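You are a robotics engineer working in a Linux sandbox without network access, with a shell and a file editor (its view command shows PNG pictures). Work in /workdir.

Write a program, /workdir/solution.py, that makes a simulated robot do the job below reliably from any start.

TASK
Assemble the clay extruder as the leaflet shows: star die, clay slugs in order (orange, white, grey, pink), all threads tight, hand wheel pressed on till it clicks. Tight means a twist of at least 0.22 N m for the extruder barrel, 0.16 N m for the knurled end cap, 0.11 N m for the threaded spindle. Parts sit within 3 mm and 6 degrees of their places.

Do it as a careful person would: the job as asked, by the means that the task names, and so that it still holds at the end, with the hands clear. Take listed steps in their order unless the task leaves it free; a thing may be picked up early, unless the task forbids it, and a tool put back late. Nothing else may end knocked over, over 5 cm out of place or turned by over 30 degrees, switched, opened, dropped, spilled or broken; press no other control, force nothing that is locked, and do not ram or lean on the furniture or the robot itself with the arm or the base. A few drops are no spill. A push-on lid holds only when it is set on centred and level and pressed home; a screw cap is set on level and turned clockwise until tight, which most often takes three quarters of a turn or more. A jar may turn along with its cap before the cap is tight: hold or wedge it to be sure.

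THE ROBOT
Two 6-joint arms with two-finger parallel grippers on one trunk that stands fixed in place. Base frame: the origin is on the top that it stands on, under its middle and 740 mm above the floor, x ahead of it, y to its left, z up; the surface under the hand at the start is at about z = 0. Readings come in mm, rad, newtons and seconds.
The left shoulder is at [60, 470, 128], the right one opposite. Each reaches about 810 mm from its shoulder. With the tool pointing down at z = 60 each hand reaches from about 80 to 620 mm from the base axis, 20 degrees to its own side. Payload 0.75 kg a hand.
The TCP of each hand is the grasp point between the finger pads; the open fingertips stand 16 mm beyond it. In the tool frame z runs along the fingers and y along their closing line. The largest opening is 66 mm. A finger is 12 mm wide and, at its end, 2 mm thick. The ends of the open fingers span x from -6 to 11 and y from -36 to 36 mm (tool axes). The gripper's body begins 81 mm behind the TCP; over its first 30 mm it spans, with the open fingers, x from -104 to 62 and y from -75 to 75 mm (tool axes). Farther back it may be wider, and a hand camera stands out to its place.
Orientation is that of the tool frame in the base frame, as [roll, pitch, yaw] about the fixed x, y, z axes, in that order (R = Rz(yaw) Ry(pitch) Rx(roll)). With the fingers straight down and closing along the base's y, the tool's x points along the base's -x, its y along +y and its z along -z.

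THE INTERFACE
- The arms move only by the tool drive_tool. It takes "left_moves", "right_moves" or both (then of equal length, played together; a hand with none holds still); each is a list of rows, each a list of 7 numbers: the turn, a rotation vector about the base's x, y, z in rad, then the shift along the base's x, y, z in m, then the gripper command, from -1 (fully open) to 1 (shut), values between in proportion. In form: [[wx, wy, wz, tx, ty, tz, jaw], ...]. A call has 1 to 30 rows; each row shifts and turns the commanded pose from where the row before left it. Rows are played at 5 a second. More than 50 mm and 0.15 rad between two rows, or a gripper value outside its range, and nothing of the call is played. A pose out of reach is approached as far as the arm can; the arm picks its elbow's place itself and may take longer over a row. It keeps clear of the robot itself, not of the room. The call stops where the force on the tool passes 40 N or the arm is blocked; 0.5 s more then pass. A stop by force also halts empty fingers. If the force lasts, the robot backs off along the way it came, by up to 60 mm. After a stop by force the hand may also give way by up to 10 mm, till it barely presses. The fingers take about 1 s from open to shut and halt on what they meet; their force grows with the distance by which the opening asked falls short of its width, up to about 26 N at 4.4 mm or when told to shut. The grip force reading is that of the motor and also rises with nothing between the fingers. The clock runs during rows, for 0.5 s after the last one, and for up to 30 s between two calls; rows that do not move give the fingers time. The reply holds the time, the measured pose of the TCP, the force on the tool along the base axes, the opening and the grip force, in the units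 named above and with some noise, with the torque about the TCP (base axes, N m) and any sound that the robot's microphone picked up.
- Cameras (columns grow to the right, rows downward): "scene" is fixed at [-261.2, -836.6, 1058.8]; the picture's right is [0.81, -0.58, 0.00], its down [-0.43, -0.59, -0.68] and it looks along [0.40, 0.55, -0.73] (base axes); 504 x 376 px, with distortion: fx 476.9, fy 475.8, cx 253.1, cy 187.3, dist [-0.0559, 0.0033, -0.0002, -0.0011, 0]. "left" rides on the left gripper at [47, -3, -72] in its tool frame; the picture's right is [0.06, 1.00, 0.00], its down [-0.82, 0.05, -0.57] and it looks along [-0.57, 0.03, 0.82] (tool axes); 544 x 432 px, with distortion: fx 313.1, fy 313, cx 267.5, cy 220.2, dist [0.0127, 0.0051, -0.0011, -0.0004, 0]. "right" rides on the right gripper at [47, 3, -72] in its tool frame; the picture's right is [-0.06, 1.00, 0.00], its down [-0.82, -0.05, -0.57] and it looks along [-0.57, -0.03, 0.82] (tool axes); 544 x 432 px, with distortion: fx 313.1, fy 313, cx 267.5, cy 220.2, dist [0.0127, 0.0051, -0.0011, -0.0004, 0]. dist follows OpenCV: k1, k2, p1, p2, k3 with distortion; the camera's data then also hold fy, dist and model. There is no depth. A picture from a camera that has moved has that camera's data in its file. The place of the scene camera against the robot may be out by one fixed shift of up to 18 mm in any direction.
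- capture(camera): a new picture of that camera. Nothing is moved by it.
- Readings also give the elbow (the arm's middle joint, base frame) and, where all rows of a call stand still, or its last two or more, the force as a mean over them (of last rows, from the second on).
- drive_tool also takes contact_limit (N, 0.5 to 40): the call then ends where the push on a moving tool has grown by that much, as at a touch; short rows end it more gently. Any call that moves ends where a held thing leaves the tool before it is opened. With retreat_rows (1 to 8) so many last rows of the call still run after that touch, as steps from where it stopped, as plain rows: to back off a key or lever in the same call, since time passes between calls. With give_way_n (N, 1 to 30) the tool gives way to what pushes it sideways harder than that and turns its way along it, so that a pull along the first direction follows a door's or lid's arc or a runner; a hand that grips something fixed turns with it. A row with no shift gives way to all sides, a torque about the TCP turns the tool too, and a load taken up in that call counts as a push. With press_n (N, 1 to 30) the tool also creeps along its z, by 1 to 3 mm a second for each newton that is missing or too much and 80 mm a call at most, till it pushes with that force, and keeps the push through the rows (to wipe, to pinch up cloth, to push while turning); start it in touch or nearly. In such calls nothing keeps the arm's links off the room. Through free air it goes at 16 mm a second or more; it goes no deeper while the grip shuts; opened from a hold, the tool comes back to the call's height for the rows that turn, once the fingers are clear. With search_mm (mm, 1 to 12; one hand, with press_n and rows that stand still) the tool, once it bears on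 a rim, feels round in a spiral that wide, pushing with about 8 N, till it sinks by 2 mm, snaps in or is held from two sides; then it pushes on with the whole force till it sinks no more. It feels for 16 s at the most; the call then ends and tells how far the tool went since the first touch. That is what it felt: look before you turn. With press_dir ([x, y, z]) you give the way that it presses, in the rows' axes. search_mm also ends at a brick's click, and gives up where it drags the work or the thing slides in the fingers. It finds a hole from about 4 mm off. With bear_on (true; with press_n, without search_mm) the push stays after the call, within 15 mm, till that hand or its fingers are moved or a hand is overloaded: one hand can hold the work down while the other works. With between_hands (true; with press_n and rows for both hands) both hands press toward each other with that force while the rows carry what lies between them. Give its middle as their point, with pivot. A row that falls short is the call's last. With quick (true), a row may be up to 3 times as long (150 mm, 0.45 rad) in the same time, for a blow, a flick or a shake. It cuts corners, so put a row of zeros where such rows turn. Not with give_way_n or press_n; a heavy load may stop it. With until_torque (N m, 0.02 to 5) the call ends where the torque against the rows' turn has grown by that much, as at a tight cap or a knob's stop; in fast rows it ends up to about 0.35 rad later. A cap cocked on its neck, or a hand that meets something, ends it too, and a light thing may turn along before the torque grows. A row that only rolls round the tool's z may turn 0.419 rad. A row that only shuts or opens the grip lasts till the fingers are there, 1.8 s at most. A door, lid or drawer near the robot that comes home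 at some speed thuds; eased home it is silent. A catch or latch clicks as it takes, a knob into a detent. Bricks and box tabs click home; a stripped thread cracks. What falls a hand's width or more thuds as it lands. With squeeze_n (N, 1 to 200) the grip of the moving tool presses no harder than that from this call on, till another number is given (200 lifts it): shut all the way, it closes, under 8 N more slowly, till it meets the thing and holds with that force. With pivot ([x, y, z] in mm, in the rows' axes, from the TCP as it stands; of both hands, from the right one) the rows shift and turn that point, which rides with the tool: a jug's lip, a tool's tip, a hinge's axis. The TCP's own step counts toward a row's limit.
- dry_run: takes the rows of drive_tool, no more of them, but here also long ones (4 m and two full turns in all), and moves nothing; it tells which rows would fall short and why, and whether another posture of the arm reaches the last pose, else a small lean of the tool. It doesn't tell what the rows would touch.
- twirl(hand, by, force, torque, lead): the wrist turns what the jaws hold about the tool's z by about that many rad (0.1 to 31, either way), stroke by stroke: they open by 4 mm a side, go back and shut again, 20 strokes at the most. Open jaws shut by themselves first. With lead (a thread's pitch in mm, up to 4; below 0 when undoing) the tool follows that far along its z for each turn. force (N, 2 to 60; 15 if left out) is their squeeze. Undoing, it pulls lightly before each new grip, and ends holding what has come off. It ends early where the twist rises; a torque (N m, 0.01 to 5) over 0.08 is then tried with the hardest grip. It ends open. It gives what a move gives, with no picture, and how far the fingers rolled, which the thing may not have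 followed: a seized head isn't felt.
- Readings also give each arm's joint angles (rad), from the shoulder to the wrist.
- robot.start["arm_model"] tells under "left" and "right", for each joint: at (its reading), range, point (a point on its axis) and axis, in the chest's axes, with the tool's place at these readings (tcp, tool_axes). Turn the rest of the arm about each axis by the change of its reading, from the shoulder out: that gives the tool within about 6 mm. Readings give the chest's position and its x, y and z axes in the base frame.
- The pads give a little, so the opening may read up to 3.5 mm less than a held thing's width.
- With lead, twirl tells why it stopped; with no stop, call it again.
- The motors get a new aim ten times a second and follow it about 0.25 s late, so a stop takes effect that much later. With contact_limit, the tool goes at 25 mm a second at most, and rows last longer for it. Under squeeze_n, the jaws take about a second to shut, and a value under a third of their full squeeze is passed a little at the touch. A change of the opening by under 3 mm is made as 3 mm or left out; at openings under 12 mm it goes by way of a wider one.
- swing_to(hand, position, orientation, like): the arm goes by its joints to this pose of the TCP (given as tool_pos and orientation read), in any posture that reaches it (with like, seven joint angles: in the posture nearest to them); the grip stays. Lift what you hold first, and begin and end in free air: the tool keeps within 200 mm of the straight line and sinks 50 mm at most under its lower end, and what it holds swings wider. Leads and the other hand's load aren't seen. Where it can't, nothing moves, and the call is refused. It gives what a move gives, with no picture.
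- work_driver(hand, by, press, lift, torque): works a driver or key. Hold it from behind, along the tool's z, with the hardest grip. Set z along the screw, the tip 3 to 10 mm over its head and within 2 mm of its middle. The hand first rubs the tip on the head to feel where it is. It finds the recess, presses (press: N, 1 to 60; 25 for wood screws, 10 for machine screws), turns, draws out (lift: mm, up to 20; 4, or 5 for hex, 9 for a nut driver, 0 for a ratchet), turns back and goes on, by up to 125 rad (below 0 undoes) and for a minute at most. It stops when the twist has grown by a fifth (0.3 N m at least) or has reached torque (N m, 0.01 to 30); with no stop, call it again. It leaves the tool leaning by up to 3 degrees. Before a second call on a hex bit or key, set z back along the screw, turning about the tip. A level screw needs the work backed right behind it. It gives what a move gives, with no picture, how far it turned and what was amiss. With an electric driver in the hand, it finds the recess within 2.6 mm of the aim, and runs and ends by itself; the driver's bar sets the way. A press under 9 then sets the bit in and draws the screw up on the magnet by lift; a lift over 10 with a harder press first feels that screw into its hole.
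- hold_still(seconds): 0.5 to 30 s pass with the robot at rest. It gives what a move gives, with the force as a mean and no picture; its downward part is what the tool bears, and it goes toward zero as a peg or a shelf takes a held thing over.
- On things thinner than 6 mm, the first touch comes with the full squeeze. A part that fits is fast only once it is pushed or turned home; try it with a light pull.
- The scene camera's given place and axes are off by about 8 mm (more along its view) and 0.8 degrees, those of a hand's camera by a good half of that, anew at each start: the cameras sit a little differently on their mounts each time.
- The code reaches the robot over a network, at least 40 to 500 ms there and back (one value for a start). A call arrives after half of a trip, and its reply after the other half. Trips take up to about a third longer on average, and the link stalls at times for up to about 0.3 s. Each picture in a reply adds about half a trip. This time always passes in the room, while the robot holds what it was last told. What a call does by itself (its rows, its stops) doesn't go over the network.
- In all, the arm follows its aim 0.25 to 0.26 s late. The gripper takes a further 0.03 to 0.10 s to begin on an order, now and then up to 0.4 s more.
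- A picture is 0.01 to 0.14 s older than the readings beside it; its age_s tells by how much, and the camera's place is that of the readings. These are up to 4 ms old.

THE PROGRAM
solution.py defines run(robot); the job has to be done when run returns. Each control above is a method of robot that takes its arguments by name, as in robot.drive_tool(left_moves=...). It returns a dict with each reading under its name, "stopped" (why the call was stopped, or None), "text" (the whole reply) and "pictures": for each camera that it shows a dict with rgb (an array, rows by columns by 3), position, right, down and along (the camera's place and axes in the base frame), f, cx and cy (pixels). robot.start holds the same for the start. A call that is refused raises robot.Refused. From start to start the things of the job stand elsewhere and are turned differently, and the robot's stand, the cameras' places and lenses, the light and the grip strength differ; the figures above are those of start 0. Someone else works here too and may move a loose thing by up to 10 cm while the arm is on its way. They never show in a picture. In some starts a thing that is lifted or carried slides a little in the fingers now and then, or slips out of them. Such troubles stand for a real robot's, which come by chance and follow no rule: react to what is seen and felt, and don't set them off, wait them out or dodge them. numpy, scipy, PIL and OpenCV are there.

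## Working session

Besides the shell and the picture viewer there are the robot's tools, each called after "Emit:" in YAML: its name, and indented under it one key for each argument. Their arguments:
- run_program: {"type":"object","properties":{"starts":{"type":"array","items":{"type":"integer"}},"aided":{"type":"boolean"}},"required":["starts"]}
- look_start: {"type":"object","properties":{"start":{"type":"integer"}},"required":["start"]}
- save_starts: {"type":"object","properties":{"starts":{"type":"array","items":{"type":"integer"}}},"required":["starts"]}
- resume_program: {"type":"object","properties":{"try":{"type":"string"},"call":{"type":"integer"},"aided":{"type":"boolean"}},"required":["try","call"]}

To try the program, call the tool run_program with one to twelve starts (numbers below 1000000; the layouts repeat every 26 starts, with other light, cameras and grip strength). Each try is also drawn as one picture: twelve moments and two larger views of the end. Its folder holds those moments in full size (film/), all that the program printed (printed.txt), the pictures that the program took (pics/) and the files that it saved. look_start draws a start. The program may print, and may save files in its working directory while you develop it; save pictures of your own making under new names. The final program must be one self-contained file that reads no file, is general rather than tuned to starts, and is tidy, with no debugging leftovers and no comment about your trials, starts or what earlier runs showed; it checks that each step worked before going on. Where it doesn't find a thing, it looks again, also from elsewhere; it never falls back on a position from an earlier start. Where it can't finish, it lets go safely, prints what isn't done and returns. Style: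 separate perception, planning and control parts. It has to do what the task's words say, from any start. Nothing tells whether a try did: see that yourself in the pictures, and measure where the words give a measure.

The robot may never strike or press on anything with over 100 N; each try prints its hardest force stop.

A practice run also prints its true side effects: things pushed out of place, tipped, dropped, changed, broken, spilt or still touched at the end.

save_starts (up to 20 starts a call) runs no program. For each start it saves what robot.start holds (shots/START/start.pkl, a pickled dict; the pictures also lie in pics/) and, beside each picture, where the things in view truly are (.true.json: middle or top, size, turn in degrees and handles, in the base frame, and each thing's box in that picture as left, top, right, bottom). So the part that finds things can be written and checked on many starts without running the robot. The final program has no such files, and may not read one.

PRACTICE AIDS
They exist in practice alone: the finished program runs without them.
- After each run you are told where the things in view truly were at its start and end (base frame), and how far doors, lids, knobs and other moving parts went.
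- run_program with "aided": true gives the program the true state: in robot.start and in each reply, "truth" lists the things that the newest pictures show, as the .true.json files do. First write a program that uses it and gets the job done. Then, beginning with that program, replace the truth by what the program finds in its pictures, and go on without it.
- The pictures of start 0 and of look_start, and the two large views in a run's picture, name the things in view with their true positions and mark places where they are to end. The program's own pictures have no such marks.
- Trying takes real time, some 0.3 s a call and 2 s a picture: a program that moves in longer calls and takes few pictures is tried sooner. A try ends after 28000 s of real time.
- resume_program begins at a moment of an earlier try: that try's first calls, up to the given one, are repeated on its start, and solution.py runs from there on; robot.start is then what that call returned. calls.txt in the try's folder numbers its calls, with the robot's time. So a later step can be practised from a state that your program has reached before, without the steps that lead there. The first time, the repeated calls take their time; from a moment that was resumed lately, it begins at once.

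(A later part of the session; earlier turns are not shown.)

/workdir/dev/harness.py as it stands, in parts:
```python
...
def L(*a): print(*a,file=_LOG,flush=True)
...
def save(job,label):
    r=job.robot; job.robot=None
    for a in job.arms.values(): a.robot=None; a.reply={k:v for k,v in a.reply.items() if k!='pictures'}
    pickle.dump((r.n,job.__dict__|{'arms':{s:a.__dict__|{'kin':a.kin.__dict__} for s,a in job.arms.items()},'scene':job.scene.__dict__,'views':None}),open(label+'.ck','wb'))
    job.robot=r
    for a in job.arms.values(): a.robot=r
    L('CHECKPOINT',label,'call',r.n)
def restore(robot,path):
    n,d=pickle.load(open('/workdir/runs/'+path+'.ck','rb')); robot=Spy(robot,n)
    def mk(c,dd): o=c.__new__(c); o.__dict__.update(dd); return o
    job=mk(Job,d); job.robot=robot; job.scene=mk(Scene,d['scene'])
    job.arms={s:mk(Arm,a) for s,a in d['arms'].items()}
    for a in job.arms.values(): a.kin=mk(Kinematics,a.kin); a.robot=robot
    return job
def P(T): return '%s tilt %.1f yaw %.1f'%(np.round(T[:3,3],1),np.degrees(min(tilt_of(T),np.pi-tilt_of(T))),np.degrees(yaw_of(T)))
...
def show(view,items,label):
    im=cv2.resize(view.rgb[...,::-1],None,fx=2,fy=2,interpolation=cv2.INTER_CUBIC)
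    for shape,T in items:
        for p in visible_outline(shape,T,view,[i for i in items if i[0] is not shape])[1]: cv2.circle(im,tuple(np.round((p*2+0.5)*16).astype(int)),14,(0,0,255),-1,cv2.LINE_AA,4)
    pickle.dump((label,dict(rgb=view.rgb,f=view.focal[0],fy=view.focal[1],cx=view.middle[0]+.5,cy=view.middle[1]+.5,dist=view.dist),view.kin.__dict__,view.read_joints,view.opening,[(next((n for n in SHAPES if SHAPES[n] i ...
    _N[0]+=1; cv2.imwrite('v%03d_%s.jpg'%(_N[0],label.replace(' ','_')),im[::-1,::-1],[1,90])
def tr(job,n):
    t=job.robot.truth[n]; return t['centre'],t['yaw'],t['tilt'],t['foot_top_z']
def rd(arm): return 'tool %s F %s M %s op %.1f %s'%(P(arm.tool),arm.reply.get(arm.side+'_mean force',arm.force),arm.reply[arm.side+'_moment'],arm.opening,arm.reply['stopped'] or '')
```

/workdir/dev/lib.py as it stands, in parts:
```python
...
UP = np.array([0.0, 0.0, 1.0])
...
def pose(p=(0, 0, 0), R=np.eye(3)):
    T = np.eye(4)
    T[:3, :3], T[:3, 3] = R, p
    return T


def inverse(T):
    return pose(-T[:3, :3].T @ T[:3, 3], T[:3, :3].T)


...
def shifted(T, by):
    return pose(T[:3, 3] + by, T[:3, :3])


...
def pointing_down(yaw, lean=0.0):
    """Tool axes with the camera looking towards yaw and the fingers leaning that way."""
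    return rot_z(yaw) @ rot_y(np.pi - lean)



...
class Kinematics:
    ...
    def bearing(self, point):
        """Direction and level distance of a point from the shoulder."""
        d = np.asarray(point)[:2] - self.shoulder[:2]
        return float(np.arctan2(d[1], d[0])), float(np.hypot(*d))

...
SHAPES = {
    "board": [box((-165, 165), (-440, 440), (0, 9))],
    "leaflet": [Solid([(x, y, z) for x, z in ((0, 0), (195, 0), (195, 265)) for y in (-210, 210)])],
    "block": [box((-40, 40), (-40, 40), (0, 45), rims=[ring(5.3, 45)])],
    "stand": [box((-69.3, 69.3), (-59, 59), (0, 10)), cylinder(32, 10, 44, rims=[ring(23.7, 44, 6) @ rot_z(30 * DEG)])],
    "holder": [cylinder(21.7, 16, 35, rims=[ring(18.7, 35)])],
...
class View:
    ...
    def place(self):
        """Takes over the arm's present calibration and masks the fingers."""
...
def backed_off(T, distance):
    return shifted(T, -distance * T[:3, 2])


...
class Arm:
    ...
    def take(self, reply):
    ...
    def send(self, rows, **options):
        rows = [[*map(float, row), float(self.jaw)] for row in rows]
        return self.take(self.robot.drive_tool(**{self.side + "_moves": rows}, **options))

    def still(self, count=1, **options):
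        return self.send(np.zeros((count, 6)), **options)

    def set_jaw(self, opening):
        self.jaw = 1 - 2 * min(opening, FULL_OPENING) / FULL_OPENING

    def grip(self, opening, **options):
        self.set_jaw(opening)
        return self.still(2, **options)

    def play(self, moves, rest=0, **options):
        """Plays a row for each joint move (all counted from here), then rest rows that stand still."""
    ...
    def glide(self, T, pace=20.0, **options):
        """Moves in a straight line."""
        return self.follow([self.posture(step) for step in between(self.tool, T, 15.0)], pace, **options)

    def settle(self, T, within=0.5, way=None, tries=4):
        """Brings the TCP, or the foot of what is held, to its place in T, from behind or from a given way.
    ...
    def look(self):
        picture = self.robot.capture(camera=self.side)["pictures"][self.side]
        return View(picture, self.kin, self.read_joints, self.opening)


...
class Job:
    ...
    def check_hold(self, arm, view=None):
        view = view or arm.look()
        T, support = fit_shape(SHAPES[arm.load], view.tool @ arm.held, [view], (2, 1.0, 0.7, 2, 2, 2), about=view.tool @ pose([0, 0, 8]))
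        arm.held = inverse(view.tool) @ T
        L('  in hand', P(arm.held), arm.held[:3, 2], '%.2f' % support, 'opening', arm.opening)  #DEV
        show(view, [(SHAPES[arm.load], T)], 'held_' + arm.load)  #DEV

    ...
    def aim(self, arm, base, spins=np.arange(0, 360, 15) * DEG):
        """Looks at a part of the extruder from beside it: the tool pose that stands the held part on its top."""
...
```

```bash
cd /workdir/dev; cat src/70_arm.py src/80_job.py; cat harness.py; cat x6.py; cat build.py off.py
```

```text
# ======================================================================================
# Control: one arm
# ======================================================================================

# How far a joint's aim must lead it, at least, before friction lets it go.
DEAD_BAND = np.array([0.21, 0.40, 0.26, 0.075, 0.075, 0.2]) * DEG


class Arm:
    """Moves one arm in calibrated coordinates and makes up for its joints' friction."""

    def __init__(self, robot, side):
        self.robot, self.side = robot, side
        self.kin = Kinematics(side, robot.start)
        self.jaw = -1.0
        self.load, self.held = None, None  # the name of what it holds, and its pose in the tool frame
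        self.lead = np.zeros(6)  # where each joint's aim lies within its dead band
        self.take(robot.start)

    def take(self, reply):
        self.reply = reply
        R = Rotation.from_euler("xyz", reply[self.side + "_orientation"]).as_matrix()
        read = np.delete(reply[self.side + "_joint angles"], 2)
        from_pose = self.kin.joints(pose(reply[self.side + "_tool_pos"], R))
        agree = from_pose is not None and np.abs(from_pose - read).max() < 0.02
        self.read_joints = from_pose if agree else read
        return reply

    @property
    def joints(self):
        return self.read_joints + self.kin.offsets

    @property
    def tool(self):
        return self.kin.tool(self.joints)

    @property
    def opening(self):
        return self.reply[self.side + "_gripper_width"]

    @property
    def force(self):
        return np.array(self.reply[self.side + "_force"])

    def send(self, rows, **options):
        rows = [[*map(float, row), float(self.jaw)] for row in rows]
        return self.take(self.robot.drive_tool(**{self.side + "_moves": rows}, **options))

    def still(self, count=1, **options):
        return self.send(np.zeros((count, 6)), **options)

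    def set_jaw(self, opening):
        self.jaw = 1 - 2 * min(opening, FULL_OPENING) / FULL_OPENING

    def grip(self, opening, **options):
        self.set_jaw(opening)
        return self.still(2, **options)

    def play(self, moves, rest=0, **options):
        """Plays a row for each joint move (all counted from here), then rest rows that stand still."""
        moves = np.vstack([np.zeros(6), moves])
        poses = [self.kin.tool(q) for q in self.read_joints + self.lead + moves]
        rows = [[*vec_rot(b[:3, :3] @ a[:3, :3].T), *(b[:3, 3] - a[:3, 3]) / 1000]
                for a, b in zip(poses, poses[1:])] + [np.zeros(6)] * rest
        for step in np.diff(moves, axis=0):
            self.lead = np.clip(self.lead + step, -DEAD_BAND, DEAD_BAND)
        for i in range(0, len(rows), 30):
            if self.send(rows[i:i + 30], **options)["stopped"]:
                break
        return self.reply["stopped"]

    def follow(self, path, pace=45.0, rest=0, **options):
        """Runs along a list of postures, starting and ending gently; pace is mm a row."""
        corners = np.array([self.joints, *path])
        dense = [corners[0]]
        for a, b in zip(corners, corners[1:]):
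            dense.extend(np.linspace(a, b, 2 + int(np.abs(b - a).max() / 0.03))[1:])
        poses = np.array([self.kin.tool(q) for q in dense])
        shifts = np.linalg.norm(np.diff(poses[:, :3, 3], axis=0), axis=1)
        turns = np.linalg.norm(vec_rot(poses[1:, :3, :3] @ poses[:-1, :3, :3].transpose(0, 2, 1)), axis=1)
        effort = np.r_[0, np.cumsum(np.maximum(shifts / pace, turns / 0.135) + 1e-9)]
        steps = np.arange(int(effort[-1]) + 3)
        speeds = np.minimum(1, 0.45 * (1 + np.minimum(steps, steps[::-1])))
        marks = np.cumsum(speeds) / speeds.sum() * effort[-1]
        moves = np.array([np.interp(marks, effort, q) for q in np.transpose(dense)]).T - corners[0]
        lead, leads = self.lead, []
        for step in np.diff(moves, axis=0, prepend=0):
            lead = np.clip(lead + step * 6, -DEAD_BAND, DEAD_BAND)
            leads.append(lead - self.lead)
        return self.play(moves + leads, rest, **options)

    def posture(self, T):
        q = self.kin.joints(T)
        if q is None or np.any(q < self.kin.limits[:, 0]) or np.any(q > self.kin.limits[:, 1]):
            raise Trouble(f"the {self.side} arm cannot reach {np.round(T[:3, 3])}")
        return q

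    def glide(self, T, pace=20.0, **options):
        """Moves in a straight line."""
        return self.follow([self.posture(step) for step in between(self.tool, T, 15.0)], pace, **options)

    def settle(self, T, within=0.5, way=None, tries=4):
        """Brings the TCP, or the foot of what is held, to its place in T, from behind or from a given way.

        Joints that slide slowly stop where they should, so each try is a short stroke of them all.
        """
        goal, point = self.posture(T), self.held[:3, 3] if self.load else np.zeros(3)
        stroke = self.posture(backed_off(T, 8) if way is None else shifted(T, 8 * way)) - goal
        way = np.where(stroke < 0, -1, 1)
        stroke = way * np.maximum(np.abs(stroke), 3 * DEAD_BAND + 0.5 * DEG)
        for _ in range(tries):
            end = goal - self.joints - way * DEAD_BAND - self.lead
            self.play([(end + stroke) / 2, *np.linspace(end + stroke, end, 10)], rest=1)
            miss = apply(T, point) - apply(self.tool, point)
            if np.hypot(*miss[:2]) < within and abs(miss[2]) < 0.6 + within:
                break
        return miss

    def look(self):
        picture = self.robot.capture(camera=self.side)["pictures"][self.side]
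        return View(picture, self.kin, self.read_joints, self.opening)


# ======================================================================================
# Control: the job
# ======================================================================================

# Where each hand looks at the table from: azimuth, radius, height, turn and lean.
SURVEY = [(0, 300, 250, 30, -15), (20, 300, 250, -30, -15), (20, 360, 250, 60, -30), (40, 420, 250, 60, -15),
          (40, 470, 250, 60, 0), (70, 300, 250, 30, -15), (70, 240, 250, 0, -15), (60, 360, 250, -60, -30)]


class Job:
    def __init__(self, robot):
        self.robot = robot
        self.arms = {side: Arm(robot, side) for side in SIDES}
        self.scene = Scene()

    def travel(self, arm, T, rest=2):
        """Takes a hand through free air to a pose, with the other one out of the way."""
        for other in self.arms.values():
            if other is not arm:
                self.park(other)
        self.route(arm, T, rest)

    def route(self, arm, T, rest):
        spheres = hand_spheres(arm.opening)
        if arm.load:
            spheres = np.vstack([spheres, load_spheres(arm.load, arm.held)])
        if arm.follow(plan_route(self.scene, arm.kin, arm.joints, arm.posture(T), spheres), rest=rest):
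            raise Trouble(f"the {arm.side} arm was stopped on its way")

    def park(self, arm):
        T = arm.kin.around_shoulder(0, 280, 260)
        if np.linalg.norm(arm.tool[:3, 3] - T[:3, 3]) > 30:
            self.route(arm, T, 0)

    def first_survey(self):
        views = []
        for arm in self.arms.values():
            arm.follow([arm.posture(arm.kin.around_shoulder(0, 280, 260))])
        for arm in self.arms.values():
            for azimuth, radius, height, turn, lean in SURVEY:
                arm.follow([arm.posture(arm.kin.around_shoulder(azimuth * DEG, radius, height, turn * DEG, lean * DEG))], rest=2)
                views.append(arm.look())
            arm.follow([arm.posture(arm.kin.around_shoulder(0, 280, 260))])
        scene = self.scene
        scene.poses["board"] = find_board(calibrate(views), views)
        scene.poses["leaflet"] = find_leaflet(views)
        find_things(scene, views, [name for name in TINTS if name != "leaflet"])
        scene.clutter = find_clutter(scene, views)
        for n, T in scene.poses.items(): L(n, P(T), '%.2f' % scene.quality.get(n, 0))  #DEV

    def find_again(self, name):
        """Looks for a thing about the place where it was last seen."""
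        scene = self.scene
        point = scene.middle(name)
        arm = min(self.arms.values(), key=lambda a: a.kin.bearing(point)[1])
        arm.set_jaw(FULL_OPENING)
        views = []
        for T in list(outlooks(scene, arm.kin, point)):
            self.travel(arm, T)
            views.append(arm.look())
        find_things(scene, views, [name])
        L('again', name, len(views), name in scene.poses and P(scene.poses[name]), scene.quality[name])  #DEV

    def pick(self, name, grasp):
        arm, scene, part = grasp.arm, self.scene, PARTS[name]
        arm.set_jaw(grasp.opening)
        self.travel(arm, backed_off(grasp.tool, HOVER))
        view = arm.look()
        old = grasp.tool @ grasp.held
        T, quality = refine(scene, name, old, [view], 4)
        L('pick', name, arm.side, 'slant', np.degrees(grasp.slant), P(grasp.tool), 'seen', P(T), 'moved', (T - old)[:3, 3], '%.2f' % quality)  #DEV
        show(view, [(SHAPES[name], T)], 'hover_' + name)  #DEV
        if quality < 0.25:
            self.find_again(name)
            return False
        T = pose(T[:3, 3], turn_onto(old[:3, 2], T[:3, 2]) @ old[:3, :3])
        tool = T @ inverse(grasp.held)
        arm.glide(backed_off(tool, 12))
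        miss = arm.settle(tool, within=1.0)
        L('  miss', miss, 'force', arm.force)  #DEV
        held = inverse(arm.tool) @ T
        arm.grip(0, squeeze_n=part.squeeze)
        L('  gripped', arm.opening, arm.reply[arm.side + '_grasp_force'], 'held', P(held))  #DEV
        arm.load, arm.held = name, held
        del scene.poses[name]
        arm.glide(shifted(arm.tool, 45 * UP), rest=1)
        self.check_hold(arm)
        return True

    def check_hold(self, arm, view=None):
        view = view or arm.look()
        T, support = fit_shape(SHAPES[arm.load], view.tool @ arm.held, [view], (2, 1.0, 0.7, 2, 2, 2), about=view.tool @ pose([0, 0, 8]))
        arm.held = inverse(view.tool) @ T
        L('  in hand', P(arm.held), arm.held[:3, 2], '%.2f' % support, 'opening', arm.opening)  #DEV
        show(view, [(SHAPES[arm.load], T)], 'held_' + arm.load)  #DEV

    def release(self, arm, back=35):
        name = arm.load
        self.scene.poses[name], arm.load = arm.tool @ arm.held, None
        arm.grip(PARTS[name].width + 16)
        arm.glide(backed_off(arm.tool, back))

    def set_down(self, arm, tool):
        self.travel(arm, shifted(tool, 30 * UP), 0)
        arm.glide(shifted(tool, 10 * UP))
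        miss = arm.settle(shifted(tool, 0.5 * UP), within=2.0, way=UP)
        L('  set down', miss, rd(arm))  #DEV
        self.release(arm)

    def relay(self, name):
        scene, right = self.scene, self.arms["right"]
        tried = set()
        for grasp in find_grasps(scene, self.arms.values(), name, lambda slant: slant < 56 * DEG):
            key = grasp.arm.side, grasp.held.tobytes()
            if key not in tried:
                tried.add(key)
                if plan_place(scene, grasp.arm, name, grasp.held, right) is not None:
                    if not self.pick(name, grasp):
                        return
                    tool = plan_place(scene, grasp.arm, name, grasp.held, right)
                    self.set_down(grasp.arm, tool @ grasp.held @ inverse(grasp.arm.held))
                    scene.poses[name] = upright(scene.poses[name], scene.poses[name][:3, 3])
                    return
        raise Trouble(f"no hand can take the {name}")

    def fetch(self, name):
        for _ in range(4):
            grasps = is_ready(self.scene, self.arms["right"], name)
            if not grasps:
                self.relay(name)
            elif self.pick(name, grasps[0]):
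                return

    def aim(self, arm, base, spins=np.arange(0, 360, 15) * DEG):
        """Looks at a part of the extruder from beside it: the tool pose that stands the held part on its top."""
        scene, name = self.scene, arm.load
        top = pose([0, 0, height_of(base)])
        place = pose(apply(scene.poses[base], top[:3, 3]))
        tool = plan_release(scene, arm, name, arm.held, place, spins, [base])
        spin = (tool @ arm.held)[:3, :3]
        self.travel(arm, shifted(tool, 25 * UP + tool[:3, :3] @ [-5, 45, 0]))
        view = arm.look()
        self.check_hold(arm, view)
        load = [(SHAPES[name], view.tool @ arm.held)]
        T, support = fit_shape(SHAPES[base], scene.poses[base], [view], (3, 3, 1, 0, 0, 0), load)
        L('  aim', base, P(T), 'moved', (T - scene.poses[base])[:3, 3], '%.2f' % support)  #DEV
        show(view, load + [(SHAPES[base], T)], 'aim_' + name)  #DEV
        scene.poses[base] = T
        return pose(apply(T, top[:3, 3]), spin) @ inverse(arm.held)
import pickle, os, sys, time
np.set_printoptions(precision=2,suppress=True,linewidth=200)
_LOG=open('log.txt','a')
def L(*a): print(*a,file=_LOG,flush=True)
SHORT={'cast extruder stand':'stand','six-sided die holder':'holder','orange clay slug':'orange slug','white clay slug':'white slug','grey clay slug':'grey slug','pink clay slug':'pink slug','extruder piston':'piston','extruder barrel':'barrel','knurled end cap':'cap','threaded spindle':'spindle','hand wheel':'wheel','extruder ware board':'board','spindle block':'block','clay extruder leaflet':'leaflet'}
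class Spy:
    def __init__(s,robot,n=0):
        s.r=robot; s.n=n; s.start=robot.start; s.Refused=robot.Refused; s.truth={}; s.note(robot.start); s.raw=open('raw.txt','a')
    def note(s,rep):
        t=rep.get('truth') or []
        for th in (t if isinstance(t,list) else t['things']): s.truth[SHORT.get(th['name'],th['name'])]=th
    def __getattr__(s,k):
        if k.startswith('__'): raise AttributeError(k)
        f=getattr(s.r,k)
        def g(**kw):
            rep=f(**kw); s.n+=1; s.note(rep); s.last=rep
            opts={a:b for a,b in kw.items() if not a.endswith('_moves')}
            print('#',s.n,k,opts,[(a,len(b)) for a,b in kw.items() if a.endswith('_moves')],file=s.raw); print(rep.get('text'),file=s.raw,flush=True)
            if rep.get('stopped'): L('  #%d'%s.n,k,opts,'STOPPED',rep['stopped'])
            return rep
        return g
def save(job,label):
    r=job.robot; job.robot=None
    for a in job.arms.values(): a.robot=None; a.reply={k:v for k,v in a.reply.items() if k!='pictures'}
    pickle.dump((r.n,job.__dict__|{'arms':{s:a.__dict__|{'kin':a.kin.__dict__} for s,a in job.arms.items()},'scene':job.scene.__dict__,'views':None}),open(label+'.ck','wb'))
    job.robot=r
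    for a in job.arms.values(): a.robot=r
    L('CHECKPOINT',label,'call',r.n)
def restore(robot,path):
    n,d=pickle.load(open('/workdir/runs/'+path+'.ck','rb')); robot=Spy(robot,n)
    def mk(c,dd): o=c.__new__(c); o.__dict__.update(dd); return o
    job=mk(Job,d); job.robot=robot; job.scene=mk(Scene,d['scene'])
    job.arms={s:mk(Arm,a) for s,a in d['arms'].items()}
    for a in job.arms.values(): a.kin=mk(Kinematics,a.kin); a.robot=robot
    return job
def P(T): return '%s tilt %.1f yaw %.1f'%(np.round(T[:3,3],1),np.degrees(min(tilt_of(T),np.pi-tilt_of(T))),np.degrees(yaw_of(T)))
_N=[0]
def show(view,items,label):
    im=cv2.resize(view.rgb[...,::-1],None,fx=2,fy=2,interpolation=cv2.INTER_CUBIC)
    for shape,T in items:
        for p in visible_outline(shape,T,view,[i for i in items if i[0] is not shape])[1]: cv2.circle(im,tuple(np.round((p*2+0.5)*16).astype(int)),14,(0,0,255),-1,cv2.LINE_AA,4)
    pickle.dump((label,dict(rgb=view.rgb,f=view.focal[0],fy=view.focal[1],cx=view.middle[0]+.5,cy=view.middle[1]+.5,dist=view.dist),view.kin.__dict__,view.read_joints,view.opening,[(next((n for n in SHAPES if SHAPES[n] is s),None),T) for s,T in items]),open('v%03d.pkl'%(_N[0]+1),'wb'))
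    _N[0]+=1; cv2.imwrite('v%03d_%s.jpg'%(_N[0],label.replace(' ','_')),im[::-1,::-1],[1,90])
def tr(job,n):
    t=job.robot.truth[n]; return t['centre'],t['yaw'],t['tilt'],t['foot_top_z']
def rd(arm): return 'tool %s F %s M %s op %.1f %s'%(P(arm.tool),arm.reply.get(arm.side+'_mean force',arm.force),arm.reply[arm.side+'_moment'],arm.opening,arm.reply['stopped'] or '')
def run(robot):
    job=restore(robot,'028_start0/spindle'); sc=job.scene; arm=job.arms['right']; robot=job.robot; name='spindle'
    arm.held=pose([3,0,5],arm.held[:3,:3])@pose([0,0,-89])
    tool=job.aim(arm,'block'); place=tool@arm.held
    arm.glide(shifted(tool,12*UP)); L('miss',arm.settle(shifted(tool,5*UP),0.4,UP),rd(arm))
    v=arm.look(); job.check_hold(arm,v); tool=place@inverse(arm.held)
    L('miss',arm.settle(shifted(tool,3*UP),0.4,UP),rd(arm))
    v=arm.look(); show(v,[(SHAPES['block'],sc.poses['block']),(SHAPES[name],v.tool@arm.held)],'entry'); L(tr(job,name))
    save(job,'spindle_entry')
    for i in range(4): arm.still(8,press_n=3,press_dir=[0,0,-1]); L(rd(arm))
    v=arm.look(); show(v,[(SHAPES['block'],sc.poses['block']),(SHAPES[name],v.tool@arm.held)],'in'); L(tr(job,name))
    save(job,'spindle_in')
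    job.release(arm); arm.look(); L(tr(job,name))
    sc.poses[name]=upright(sc.poses[name],[*sc.poses['block'][:2,3],sc.poses[name][2,3]])
    save(job,'stood')
    g=find_grasps(sc,[arm],name,lambda s:s==0); L(len(g))
    job.pick(name,g[0]); L(tr(job,name)); save(job,'regrasped')
import sys,glob
# build.py [dev file ...] : concatenates the sources (and dev extras) into solution.py; without extras, #DEV lines are dropped
txt=''.join(open(f).read() for f in sorted(glob.glob('/workdir/dev/src/*.py')))
open('/workdir/dev/lib.py','w').write('def L(*a): pass\n'+txt)
if not sys.argv[1:]: txt=''.join(l for l in txt.splitlines(True) if not l.rstrip().endswith('#DEV'))
for f in sys.argv[1:]: txt+='\n\n'+open(f).read()
open('/workdir/solution.py','w').write(txt)
import sys; sys.path.insert(0,'/workdir/dev')
from data import *
def mk(c,dd): o=c.__new__(c); o.__dict__.update(dd); return o
def ck(path):
    n,d=pickle.load(open('/workdir/runs/'+path+'.ck','rb'))
    job=mk(Job,d); job.scene=mk(Scene,d['scene']); job.arms={s:mk(Arm,a) for s,a in d['arms'].items()}
    for a in job.arms.values(): a.kin=mk(Kinematics,a.kin)
    return job
```

```bash
cd /workdir; cat runs/029_start0/log.txt; ls runs/029_start0; cat dev/x5.py; cat dev/c.py dev/m.py; ls start0/pics; tail -30 runs/029_start0/raw.txt
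```

```text
  in hand [-71.   -5.3  57.2] tilt 55.0 yaw 179.7 [ 0.82  0.06 -0.57] 0.72 opening 27.1
  aim block [ 392.6 -306.5    8.9] tilt 0.0 yaw -0.5 moved [-0.05  0.37  0.06] 0.80
miss [ 0.53  0.17 -0.14] tool [ 396.  -311.   150.2] tilt 54.9 yaw 140.0 F [0.4 0.  1.6] M [0.03, 0.01, -0.01] op 27.1 
  in hand [-71.1  -5.1  57.5] tilt 54.9 yaw 179.8 [ 0.82  0.06 -0.58] 0.73 opening 27.1
miss [-0.37 -0.69  0.01] tool [ 397.5 -310.6  148.3] tilt 55.2 yaw 139.5 F [-0.1  0.   0.4] M [0.01, 0.01, -0.04] op 27.1 
([389.0, -304.0, 110.0], -56.0, 0, [56.0, 164.0])
CHECKPOINT spindle_entry call 383
tool [ 397.3 -311.3  136.8] tilt 55.0 yaw 139.4 F [0.52, 0.43, 0.02] M [0.0, 0.06, 0.01] op 27.1 
tool [ 397.3 -311.7  123.4] tilt 55.1 yaw 139.5 F [0.36, 0.25, 0.03] M [0.0, 0.08, 0.02] op 27.1 
tool [ 396.7 -311.9  110.6] tilt 55.1 yaw 139.6 F [0.53, 0.33, -0.01] M [0.01, 0.05, 0.02] op 27.1 
tool [ 396.8 -312.   106. ] tilt 55.1 yaw 139.9 F [0.5, -0.03, 2.63] M [-0.06, 0.02, -0.01] op 27.1 
([389.0, -305.0, 68.0], -56.0, 0, [14.0, 122.0])
CHECKPOINT spindle_in call 388
([389.0, -305.0, 68.0], -56.0, 0, [14.0, 122.0])
CHECKPOINT stood call 391
58
pick spindle right slant 0.0 [ 394.  -305.8  110.7] tilt 0.0 yaw -153.0 seen [ 392.5 -307.3   14.7] tilt 0.0 yaw 27.0 moved [-0.18 -0.84  0.05] 0.49
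  miss [-0.52  0.62 -1.45] force [ 0.3 -0.5  0.7]
  gripped 26.8 26.1 held [ 1.9  1.  97.4] tilt 0.2 yaw 179.9
  in hand [ 1.8  0.8 97.5] tilt 0.8 yaw 179.7 [-0.01 -0.01 -1.  ] 0.55 opening 26.8
([389.0, -305.0, 106.0], -56.0, 1, [52.0, 161.0])
CHECKPOINT regrasped call 399
calls.txt
film
film.png
log.txt
pics
printed.txt
raw.txt
regrasped.ck
solution.py
spindle_entry.ck
spindle_in.ck
stood.ck
v001.pkl
v001_held_spindle.jpg
v002.pkl
v002_aim_spindle.jpg
v003.pkl
v003_held_spindle.jpg
v004.pkl
v004_entry.jpg
v005.pkl
v005_in.jpg
v006.pkl
v006_hover_spindle.jpg
v007.pkl
v007_held_spindle.jpg
def run(robot):
    job=restore(robot,'024_start0/white'); sc=job.scene; arm=job.arms['right']; robot=job.robot
    for name in (*SLUGS[2:],'piston'):
        job.fetch(name)
        tool=job.aim(arm,'barrel')
        arm.glide(shifted(tool,12*UP)); L('miss',arm.settle(shifted(tool,-2.5*UP),0.5),rd(arm))
        v=arm.look(); show(v,[(SHAPES['barrel'],sc.poses['barrel']),(SHAPES[name],v.tool@arm.held)],'entry')
        job.release(arm,45); del sc.poses[name]
        arm.glide(shifted(arm.tool,arm.tool[:3,:3]@[-25,0,0]),rest=2)
        v=arm.look(); show(v,[(SHAPES['barrel'],sc.poses['barrel'])],'out'); L(name in robot.truth and tr(job,name))
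        save(job,name.split()[0])
    job.fetch('cap')
    tool=job.aim(arm,'barrel')
    arm.glide(shifted(tool,12*UP)); L('miss',arm.settle(shifted(tool,2*UP),0.5),rd(arm))
    save(job,'cap_entry')
    for i in range(2): arm.still(8,press_n=4); L(rd(arm))
    v=arm.look(); show(v,[(SHAPES['barrel'],sc.poses['barrel']),(SHAPES['cap'],v.tool@arm.held)],'entry'); L(tr(job,'cap'))
    job.release(arm,0); L(rd(arm)); z=arm.tool[2,3]
    T=pose([*sc.poses['barrel'][:2,3],z],pointing_down(arm.kin.bearing(arm.tool[:3,3])[0]))
    L(arm.settle(T,0.5),rd(arm),arm.joints); arm.look(); L(tr(job,'cap'),tr(job,'barrel'))
    save(job,'cap_on')
    for i in range(3):
        rep=arm.take(robot.twirl(hand='right',by=31,force=15,torque=0.26,lead=2)); L(rd(arm),arm.joints,rep['text'].split('1.0]]')[-1])
        v=arm.look(); L(tr(job,'cap'),tr(job,'barrel'))
        if rep['stopped']: break
    save(job,'twirled')
    arm.grip(0,squeeze_n=200); arm.still(3); L(rd(arm))
    for i in range(8):
        arm.play([[0,0,0,0,0,0.035]],rest=2); v=arm.look(); L(rd(arm),tr(job,'cap')[:3],tr(job,'barrel')[1],tr(job,'stand')[1],arm.reply['text'].split('1.0]]')[-1])
        if abs(arm.reply['right_moment'][2])>0.75: break
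    arm.grip(66); arm.glide(backed_off(arm.tool,45),rest=2); v=arm.look(); show(v,[(SHAPES['cap'],sc.poses['barrel']@pose([0,0,85]))],'out'); L(tr(job,'cap'),tr(job,'barrel'))
    save(job,'cap')
import cv2,glob,numpy as np,sys
fs=sys.argv[2:]; n=int(sys.argv[1])
ims=[cv2.resize(cv2.imread(f)[300:864,220:940],None,fx=.5,fy=.5,interpolation=cv2.INTER_AREA) for f in fs]
for i,f in zip(ims,fs): cv2.putText(i,f.split('/')[-1][:-4],(5,15),0,0.5,(0,255,255),1)
while len(ims)%n: ims.append(ims[0]*0)
cv2.imwrite('/workdir/out/a.png',np.vstack([np.hstack(ims[i:i+n]) for i in range(0,len(ims),n)]))
import sys,cv2,numpy as np
# usage: m.py out cols scale files...
out,cols,sc=sys.argv[1],int(sys.argv[2]),float(sys.argv[3])
ims=[]
for f in sys.argv[4:]:
    rot=f.endswith('@'); f=f.rstrip('@')
    im=cv2.imread(f)
    if rot: im=im[::-1,::-1].copy()
    im=cv2.resize(im,None,fx=sc,fy=sc,interpolation=cv2.INTER_CUBIC if sc>1 else cv2.INTER_AREA)
    cv2.putText(im,'/'.join(f.split('/')[-1:]),(5,15),0,0.5,(0,255,255),1)
    ims.append(im)
H=max(i.shape[0] for i in ims);W=max(i.shape[1] for i in ims)
ims=[np.pad(i,((0,H-i.shape[0]),(0,W-i.shape[1]),(0,0))) for i in ims]
while len(ims)%cols: ims.append(np.zeros_like(ims[0]))
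cv2.imwrite(out,np.vstack([np.hstack(ims[i:i+cols]) for i in range(0,len(ims),cols)]))
000_left.json
000_left.png
000_right.json
000_right.png
000_scene.json
000_scene.png
right_gripper_width: 26.8
right_grasp_force: 26.1
right_joint angles: [0.454, 0.113, 0.0, 1.826, 0.017, 1.227, 0.017]
right_elbow: [144.0, -429.1, 419.0]
right joints allow a turn about the tool's z of: [2.967, -2.967]
chest position: [-0.0, -0.0, 128.2]
chest axes: [[1.0, 0.0, 0.0], [0.0, 1.0, 0.0], [0.0, 0.0, 1.0]]
# 398 drive_tool {} [('right_moves', 6)]
time_s: 942.6
left_tool_pos: [332.3, 465.9, 272.3]
left_orientation: [-3.131, -0.028, -3.077]
left_force: [-0.5, 0.1, 0.0]
left_moment: [0.0, 0.01, 0.0]
left_gripper_width: 42.6
left_grasp_force: 0.1
left_joint angles: [0.005, -0.26, 0.0, 1.702, 0.014, 1.728, 0.072]
left_elbow: [40.9, 469.9, 433.0]
right_tool_pos: [389.6, -305.4, 150.5]
right_orientation: [3.124, -0.042, -2.71]
right_force: [0.4, 0.5, -2.2]
right_moment: [0.02, 0.01, 0.04]
right_gripper_width: 26.8
right_grasp_force: 26.1
right_joint angles: [0.454, 0.087, 0.0, 1.726, 0.019, 1.372, 0.017]
right_elbow: [136.9, -432.9, 421.9]
right joints allow a turn about the tool's z of: [2.967, -2.967]
chest position: [-0.0, -0.0, 128.2]
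chest axes: [[1.0, 0.0, 0.0], [0.0, 1.0, 0.0], [0.0, 0.0, 1.0]]
# 399 capture {'camera': 'right'} []
taken
```

View /workdir/start0/pics/000_scene.png

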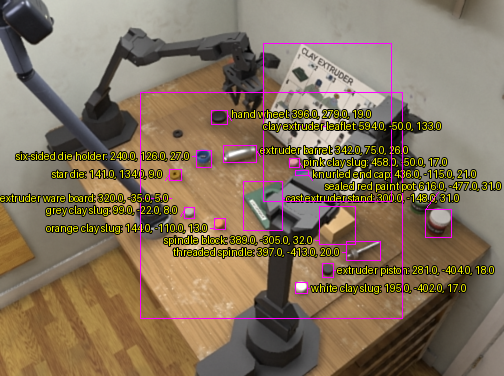

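```bash
cd /workdir/dev; cat > x7.py <<'EOF'
def run(robot):
    job=restore(robot,'029_start0/regrasped'); sc=job.scene; arm=job.arms['right']; robot=job.robot; name='spindle'
    arm.glide(shifted(arm.tool,25*UP))
    sc.poses['cap']=sc.poses['barrel']@pose([0,0,85])
    L(P(sc.poses['barrel']))
    tool=job.aim(arm,'cap'); place=tool@arm.held
    L(tr(job,name),tr(job,'cap'))
    arm.glide(shifted(tool,12*UP)); L('miss',arm.settle(shifted(tool,5*UP),0.4,UP),rd(arm))
    v=arm.look(); job.check_hold(arm,v); tool=place@inverse(arm.held); L(tr(job,name),tr(job,'cap'))
    L('miss',arm.settle(shifted(tool,2*UP),0.4,UP),rd(arm))
    v=arm.look(); show(v,[(SHAPES['cap'],sc.poses['cap']),(SHAPES[name],v.tool@arm.held)],'entry'); L(tr(job,name))
    save(job,'spindle_entry')
    for i in range(3): arm.still(8,press_n=3); L(rd(arm))
    v=arm.look(); show(v,[(SHAPES['cap'],sc.poses['cap']),(SHAPES[name],v.tool@arm.held)],'in'); L(tr(job,name))
    save(job,'spindle_in')
EOF
python3 build.py harness.py x7.py
```

```text
(no output)
```

Emit:
resume_program:
  try: "029_start0"
  call: 399
  aided: true

```text
start 0: the program ran to its end; ended at 980 s after 18 calls; force stops 0; side effects: gun spindle is still touched; picture: runs/030_start0/film.png
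truly, at the start (base frame, mm): cast extruder stand middle [300.0, -148.0, 31.0], turned -98.0 degrees; six-sided die holder middle [240.0, 126.0, 27.0], turned -90.0 degrees; star die middle [141.0, 134.0, 9.0], turned 88.0 degrees; orange clay slug middle [144.0, -110.0, 13.0], turned -38.0 degrees; white clay slug middle [195.0, -402.0, 17.0], turned 18.0 degrees; grey clay slug middle [99.0, -22.0, 8.0], turned -73.0 degrees; pink clay slug middle [458.0, -50.0, 17.0], turned -152.0 degrees; extruder piston middle [281.0, -404.0, 18.0], turned 66.0 degrees; extruder barrel middle [342.0, 75.0, 26.0], turned 73.0 degrees; knurled end cap middle [436.0, -115.0, 21.0], turned -55.0 degrees; threaded spindle middle [397.0, -413.0, 20.0], turned -68.0 degrees; hand wheel middle [396.0, 279.0, 19.0], turned -14.0 degrees; extruder ware board middle [320.0, -35.0, 5.0], turned -90.0 degrees; spindle block middle [389.0, -305.0, 32.0], turned -90.0 degrees; clay extruder leaflet middle [594.0, -50.0, 133.0], turned -90.0 degrees; sealed red paint pot middle [616.0, -477.0, 31.0], turned -78.0 degrees
truly, at the end (base frame, mm): cast extruder stand middle [300.0, -148.0, 31.0], turned -98.0 degrees; six-sided die holder middle [300.0, -148.0, 55.0], turned -100.0 degrees; extruder barrel middle [300.0, -148.0, 110.0], turned 172.0 degrees; knurled end cap middle [300.0, -148.0, 159.0], turned -63.0 degrees; threaded spindle middle [300.0, -149.0, 220.0], turned -23.0 degrees; hand wheel middle [396.0, 279.0, 19.0], turned -14.0 degrees; extruder ware board middle [320.0, -35.0, 5.0], turned -90.0 degrees; spindle block middle [388.0, -305.0, 32.0], turned -90.0 degrees; square die middle [241.0, 291.0, 14.0], turned -90.0 degrees; clay extruder leaflet middle [594.0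, -50.0, 133.0], turned -90.0 degrees; terracotta pinch bowl middle [616.0, 453.0, 26.0], turned -90.0 degrees
```

```bash
cd /workdir; cat runs/030_start0/log.txt; python3 dev/c.py 3 runs/030_start0/v*.jpg && echo rebuilt
```

```text
[ 304.5 -149.1   63.9] tilt 0.0 yaw 81.4
  in hand [ 0.3  0.6 97.4] tilt 0.6 yaw 179.7 [ 0.01 -0.01 -1.  ] 0.70 opening 26.8
  aim cap [ 304.5 -149.4  148.5] tilt 0.0 yaw 81.4 moved [-0.05 -0.3  -0.33] 0.60
([267.0, -117.0, 253.0], -23.0, 1, [198.0, 307.0]) ([300.0, -148.0, 159.0], -63.0, 0, [148.0, 171.0])
miss [-0.33  0.48  1.29] tool [ 305.4 -148.2  272.6] tilt 1.0 yaw -120.2 F [1.7 3.1 0.8] M [-0.01, 0.04, 0.01] op 26.8 
  in hand [ 0.5  0.5 97.3] tilt 0.5 yaw 179.6 [ 0.01 -0.01 -1.  ] 0.64 opening 26.8
([301.0, -147.0, 229.0], -23.0, 1, [174.0, 283.0]) ([300.0, -148.0, 159.0], -63.0, 0, [148.0, 171.0])
miss [-0.55  0.8   0.96] tool [ 305.8 -149.   269.9] tilt 0.6 yaw -120.4 F [ 1.1  2.5 -0.1] M [-0.02, -0.02, -0.01] op 26.8 
([301.0, -148.0, 226.0], -23.0, 0, [172.0, 280.0])
CHECKPOINT spindle_entry call 413
tool [ 305.  -149.9  264. ] tilt 0.2 yaw -120.4 F [1.85, 2.89, 2.29] M [-0.1, 0.13, 0.03] op 26.8 
tool [ 305. -150.  264.] tilt 0.2 yaw -120.4 F [1.45, 2.7, 3.85] M [-0.07, 0.14, 0.02] op 26.8 
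tool [ 305.  -150.1  263.9] tilt 0.3 yaw -120.4 F [1.48, 2.52, 3.83] M [-0.09, 0.12, 0.02] op 26.8 
([300.0, -149.0, 220.0], -23.0, 0, [166.0, 274.0])
CHECKPOINT spindle_in call 417
rebuilt
```

View /workdir/out/a.png

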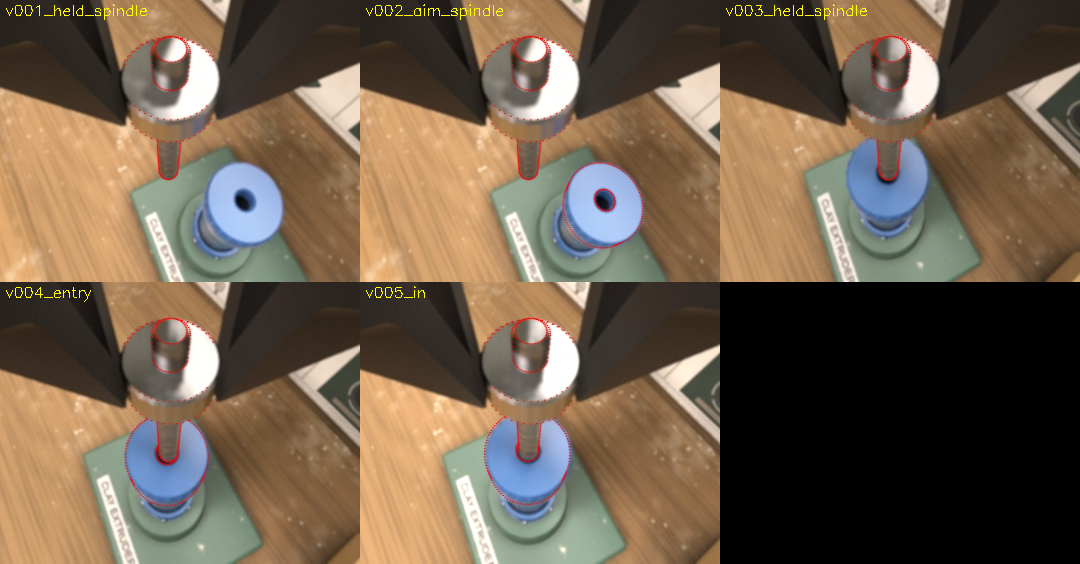

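```bash
cd /workdir/dev; cat > x7.py <<'EOF'
def run(robot):
    job=restore(robot,'030_start0/spindle_in'); sc=job.scene; arm=job.arms['right']; robot=job.robot; name='spindle'
    for i in range(6):
        rep=arm.take(robot.twirl(hand='right',by=6 if i==0 else 31,force=15,torque=0.18,lead=2)); L(rd(arm),arm.joints,rep['text'].split('1.0]]')[-1])
        v=arm.look(); L(tr(job,'spindle'),tr(job,'cap'),tr(job,'barrel'))
        show(v,[(SHAPES['cap'],sc.poses['cap'])],'twirl')
        save(job,'twirled%d'%i)
        if rep['stopped']: break
        arm.load=None
        T=pose([*sc.poses['cap'][:2,3],arm.tool[2,3]],pointing_down(arm.kin.bearing(arm.tool[:3,3])[0]))
EOF
python3 build.py harness.py x7.py
```

```text
(no output)
```

Emit:
resume_program:
  try: "030_start0"
  call: 417
  aided: true

```text
start 0: the program ran to its end; ended at 1098 s after 6 calls; force stops 0; side effects: none; picture: runs/031_start0/film.png
truly, at the start (base frame, mm): cast extruder stand middle [300.0, -148.0, 31.0], turned -98.0 degrees; six-sided die holder middle [240.0, 126.0, 27.0], turned -90.0 degrees; star die middle [141.0, 134.0, 9.0], turned 88.0 degrees; orange clay slug middle [144.0, -110.0, 13.0], turned -38.0 degrees; white clay slug middle [195.0, -402.0, 17.0], turned 18.0 degrees; grey clay slug middle [99.0, -22.0, 8.0], turned -73.0 degrees; pink clay slug middle [458.0, -50.0, 17.0], turned -152.0 degrees; extruder piston middle [281.0, -404.0, 18.0], turned 66.0 degrees; extruder barrel middle [342.0, 75.0, 26.0], turned 73.0 degrees; knurled end cap middle [436.0, -115.0, 21.0], turned -55.0 degrees; threaded spindle middle [397.0, -413.0, 20.0], turned -68.0 degrees; hand wheel middle [396.0, 279.0, 19.0], turned -14.0 degrees; extruder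 ware board middle [320.0, -35.0, 5.0], turned -90.0 degrees; spindle block middle [389.0, -305.0, 32.0], turned -90.0 degrees; clay extruder leaflet middle [594.0, -50.0, 133.0], turned -90.0 degrees; sealed red paint pot middle [616.0, -477.0, 31.0], turned -78.0 degrees
truly, at the end (base frame, mm): cast extruder stand middle [300.0, -148.0, 31.0], turned -98.0 degrees; six-sided die holder middle [301.0, -147.0, 55.0], turned -98.0 degrees; extruder barrel middle [301.0, -147.0, 110.0], turned 174.0 degrees; knurled end cap middle [301.0, -147.0, 159.0], turned -61.0 degrees; threaded spindle middle [301.0, -147.0, 200.0], turned -21.0 degrees; hand wheel middle [396.0, 279.0, 19.0], turned -14.0 degrees; extruder ware board middle [320.0, -35.0, 5.0], turned -90.0 degrees; spindle block middle [388.0, -305.0, 32.0], turned -90.0 degrees; square die middle [241.0, 291.0, 14.0], turned -90.0 degrees; clay extruder leaflet middle [594.0, -50.0, 133.0], turned -90.0 degrees; terracotta pinch bowl middle [616.0, 453.0, 26.0], turned -90.0 degrees
```

```bash
cd /workdir; cat runs/031_start0/log.txt; python3 dev/c.py 3 runs/031_start0/v*.jpg && echo rebuilt
```

```text
tool [ 305.  -149.9  257.3] tilt 0.7 yaw -103.4 F [1.66, 1.94, 0.85] M [0.0, 0.0, 0.04] op 42.1  [ 0.92  0.15  1.28 -0.01  1.71 -0.42] 
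fingers rolled: 6.004
strokes: 4
([300.0, -148.0, 215.0], -4.0, 0, [161.0, 269.0]) ([300.0, -148.0, 159.0], -64.0, 0, [148.0, 171.0]) ([300.0, -148.0, 110.0], 171.0, 0, [63.0, 158.0])
CHECKPOINT twirled0 call 419
tool [ 295.8 -150.4  235.7] tilt 1.0 yaw 90.5 F [-0.94, -1.41, -3.45] M [0.04, 0.05, 0.02] op 41.9  [ 0.94  0.14  1.37 -0.01  1.65  2.5 ] 
fingers rolled: 18.675
strokes: 7
([300.0, -148.0, 201.0], 14.0, 0, [147.0, 255.0]) ([300.0, -148.0, 160.0], -62.0, 0, [148.0, 171.0]) ([300.0, -148.0, 111.0], 172.0, 0, [63.0, 158.0])
CHECKPOINT twirled1 call 421
  #422 twirl {'hand': 'right', 'by': 31, 'force': 15, 'torque': 0.18, 'lead': 2} STOPPED the twist at the wrist rose to the torque asked for
tool [ 296.6 -149.8  233.1] tilt 0.6 yaw -129.7 F [0.06, 0.49, 0.11] M [-0.01, 0.03, 0.0] op 41.1 the twist at the wrist rose to the torque asked for [ 0.94  0.13  1.39 -0.01  1.62  0.06] 
fingers rolled: 0.401
strokes: 2
stopped: the twist at the wrist rose to the torque asked for
([301.0, -147.0, 200.0], -21.0, 0, [146.0, 254.0]) ([301.0, -147.0, 159.0], -61.0, 0, [148.0, 171.0]) ([301.0, -147.0, 110.0], 174.0, 0, [63.0, 158.0])
CHECKPOINT twirled2 call 423
rebuilt
```

View /workdir/out/a.png

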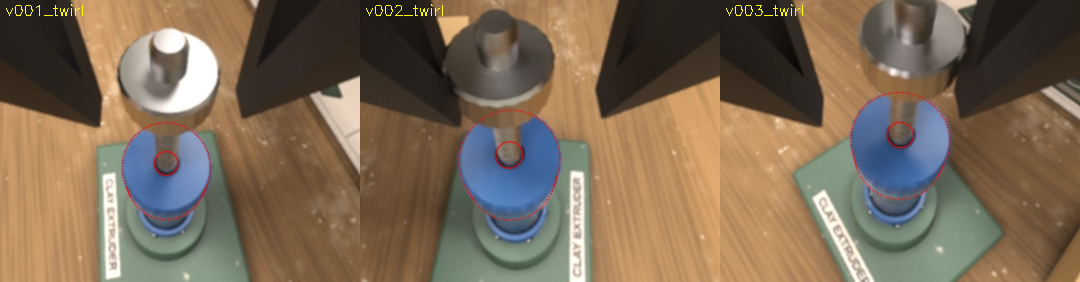

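```bash
cd /workdir; ls out | head -50; ls runs/00*/pics | head -40
```

```text
a.png
b.png
ba_005_start1.pkl
ba_005_start4.pkl
ba_005_start7.pkl
c.png
fcams.pkl
fm_left.png
fm_right.png
geo_block.png
geo_cap.png
geo_die.png
geo_holder.png
geo_piston.png
geo_slug.png
geo_stand.png
geo_wheel.png
scenes0.png
scenes18.png
scenes9.png
tracks_005_start1.pkl
tracks_005_start4.pkl
tracks_005_start7.pkl
runs/003_start0/pics:
000_left.json
000_left.png
000_right.json
000_right.png
000_scene.json
000_scene.png
002_left.json
002_left.png
004_left.json
004_left.png
006_left.json
006_left.png
008_left.json
008_left.png
011_left.json
011_left.png
013_left.json
013_left.png
015_left.json
015_left.png

runs/004_start0/pics:
000_left.json
000_left.png
000_right.json
000_right.png
000_scene.json
000_scene.png
003_right.json
003_right.png
006_right.json
006_right.png
008_right.json
008_right.png
010_right.json
010_right.png
012_right.json
012_right.png
017_right.json
```

```bash
cd /workdir/dev; cat > x7.py <<'EOF'
def roll(arm,angle,step=0.4,sink=0.0,rest=1,**o):
    n=int(np.ceil(abs(angle)/step)); axis=arm.kin.tool(arm.read_joints)[:3,2]
    rows=[[*(axis*angle/n),0,0,0]]*n+[np.zeros(6)]*rest
    return arm.send(rows,**o)
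def run(robot):
    job=restore(robot,'030_start0/spindle_in'); sc=job.scene; arm=job.arms['right']; robot=job.robot; name='spindle'
    arm.set_jaw(0)
    for i in range(7):
        a=2.6-arm.read_joints[5]
        roll(arm,a,0.35,until_torque=0.08,press_n=2,squeeze_n=15); L('turned',rd(arm),arm.read_joints); stop=arm.reply['stopped']
        v=arm.look(); L(tr(job,'spindle'),tr(job,'cap'),tr(job,'barrel'))
        if stop: break
        arm.grip(28+16); L('open',rd(arm))
        roll(arm,-2.6-arm.read_joints[5]); L('back',rd(arm),arm.read_joints)
        v=arm.look(); show(v,[(SHAPES['cap'],sc.poses['cap'])],'twirl')
        arm.grip(0,squeeze_n=15); L('shut',rd(arm))
    save(job,'turned')
    arm.grip(0,squeeze_n=200); arm.still(3); L(rd(arm))
    for i in range(8):
        arm.play([[0,0,0,0,0,0.035]],rest=2); v=arm.look(); L(rd(arm),tr(job,'spindle')[:3],tr(job,'cap')[1],tr(job,'barrel')[1],tr(job,'stand')[1],arm.reply['text'].split('1.0]]')[-1])
    arm.load=None
    arm.grip(66); arm.glide(backed_off(arm.tool,45),rest=2); v=arm.look(); show(v,[(SHAPES['cap'],sc.poses['barrel']@pose([0,0,85]))],'out'); L(tr(job,'spindle'),tr(job,'barrel'))
    save(job,'tight')
EOF
python3 build.py harness.py x7.py
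```

```text
(no output)
```

Emit:
resume_program:
  try: "030_start0"
  call: 417
  aided: true

```text
start 0: the program ran to its end; ended at 1055 s after 53 calls; force stops 0; side effects: none; picture: runs/032_start0/film.png
truly, at the start (base frame, mm): cast extruder stand middle [300.0, -148.0, 31.0], turned -98.0 degrees; six-sided die holder middle [240.0, 126.0, 27.0], turned -90.0 degrees; star die middle [141.0, 134.0, 9.0], turned 88.0 degrees; orange clay slug middle [144.0, -110.0, 13.0], turned -38.0 degrees; white clay slug middle [195.0, -402.0, 17.0], turned 18.0 degrees; grey clay slug middle [99.0, -22.0, 8.0], turned -73.0 degrees; pink clay slug middle [458.0, -50.0, 17.0], turned -152.0 degrees; extruder piston middle [281.0, -404.0, 18.0], turned 66.0 degrees; extruder barrel middle [342.0, 75.0, 26.0], turned 73.0 degrees; knurled end cap middle [436.0, -115.0, 21.0], turned -55.0 degrees; threaded spindle middle [397.0, -413.0, 20.0], turned -68.0 degrees; hand wheel middle [396.0, 279.0, 19.0], turned -14.0 degrees; extruder ware board middle [320.0, -35.0, 5.0], turned -90.0 degrees; spindle block middle [389.0, -305.0, 32.0], turned -90.0 degrees; clay extruder leaflet middle [594.0, -50.0, 133.0], turned -90.0 degrees; sealed red paint pot middle [616.0, -477.0, 31.0], turned -78.0 degrees
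truly, at the end (base frame, mm): cast extruder stand middle [300.0, -148.0, 31.0], turned -98.0 degrees; six-sided die holder middle [300.0, -148.0, 55.0], turned -98.0 degrees; extruder barrel middle [300.0, -148.0, 110.0], turned 173.0 degrees; knurled end cap middle [300.0, -148.0, 159.0], turned -62.0 degrees; threaded spindle middle [300.0, -148.0, 201.0], turned 47.0 degrees; hand wheel middle [396.0, 279.0, 19.0], turned -14.0 degrees; extruder ware board middle [320.0, -35.0, 5.0], turned -90.0 degrees; spindle block middle [388.0, -305.0, 32.0], turned -90.0 degrees; square die middle [241.0, 291.0, 14.0], turned -90.0 degrees; clay extruder leaflet middle [594.0, -50.0, 133.0], turned -90.0 degrees; terracotta pinch bowl middle [616.0, 453.0, 26.0], turned -90.0 degrees
```

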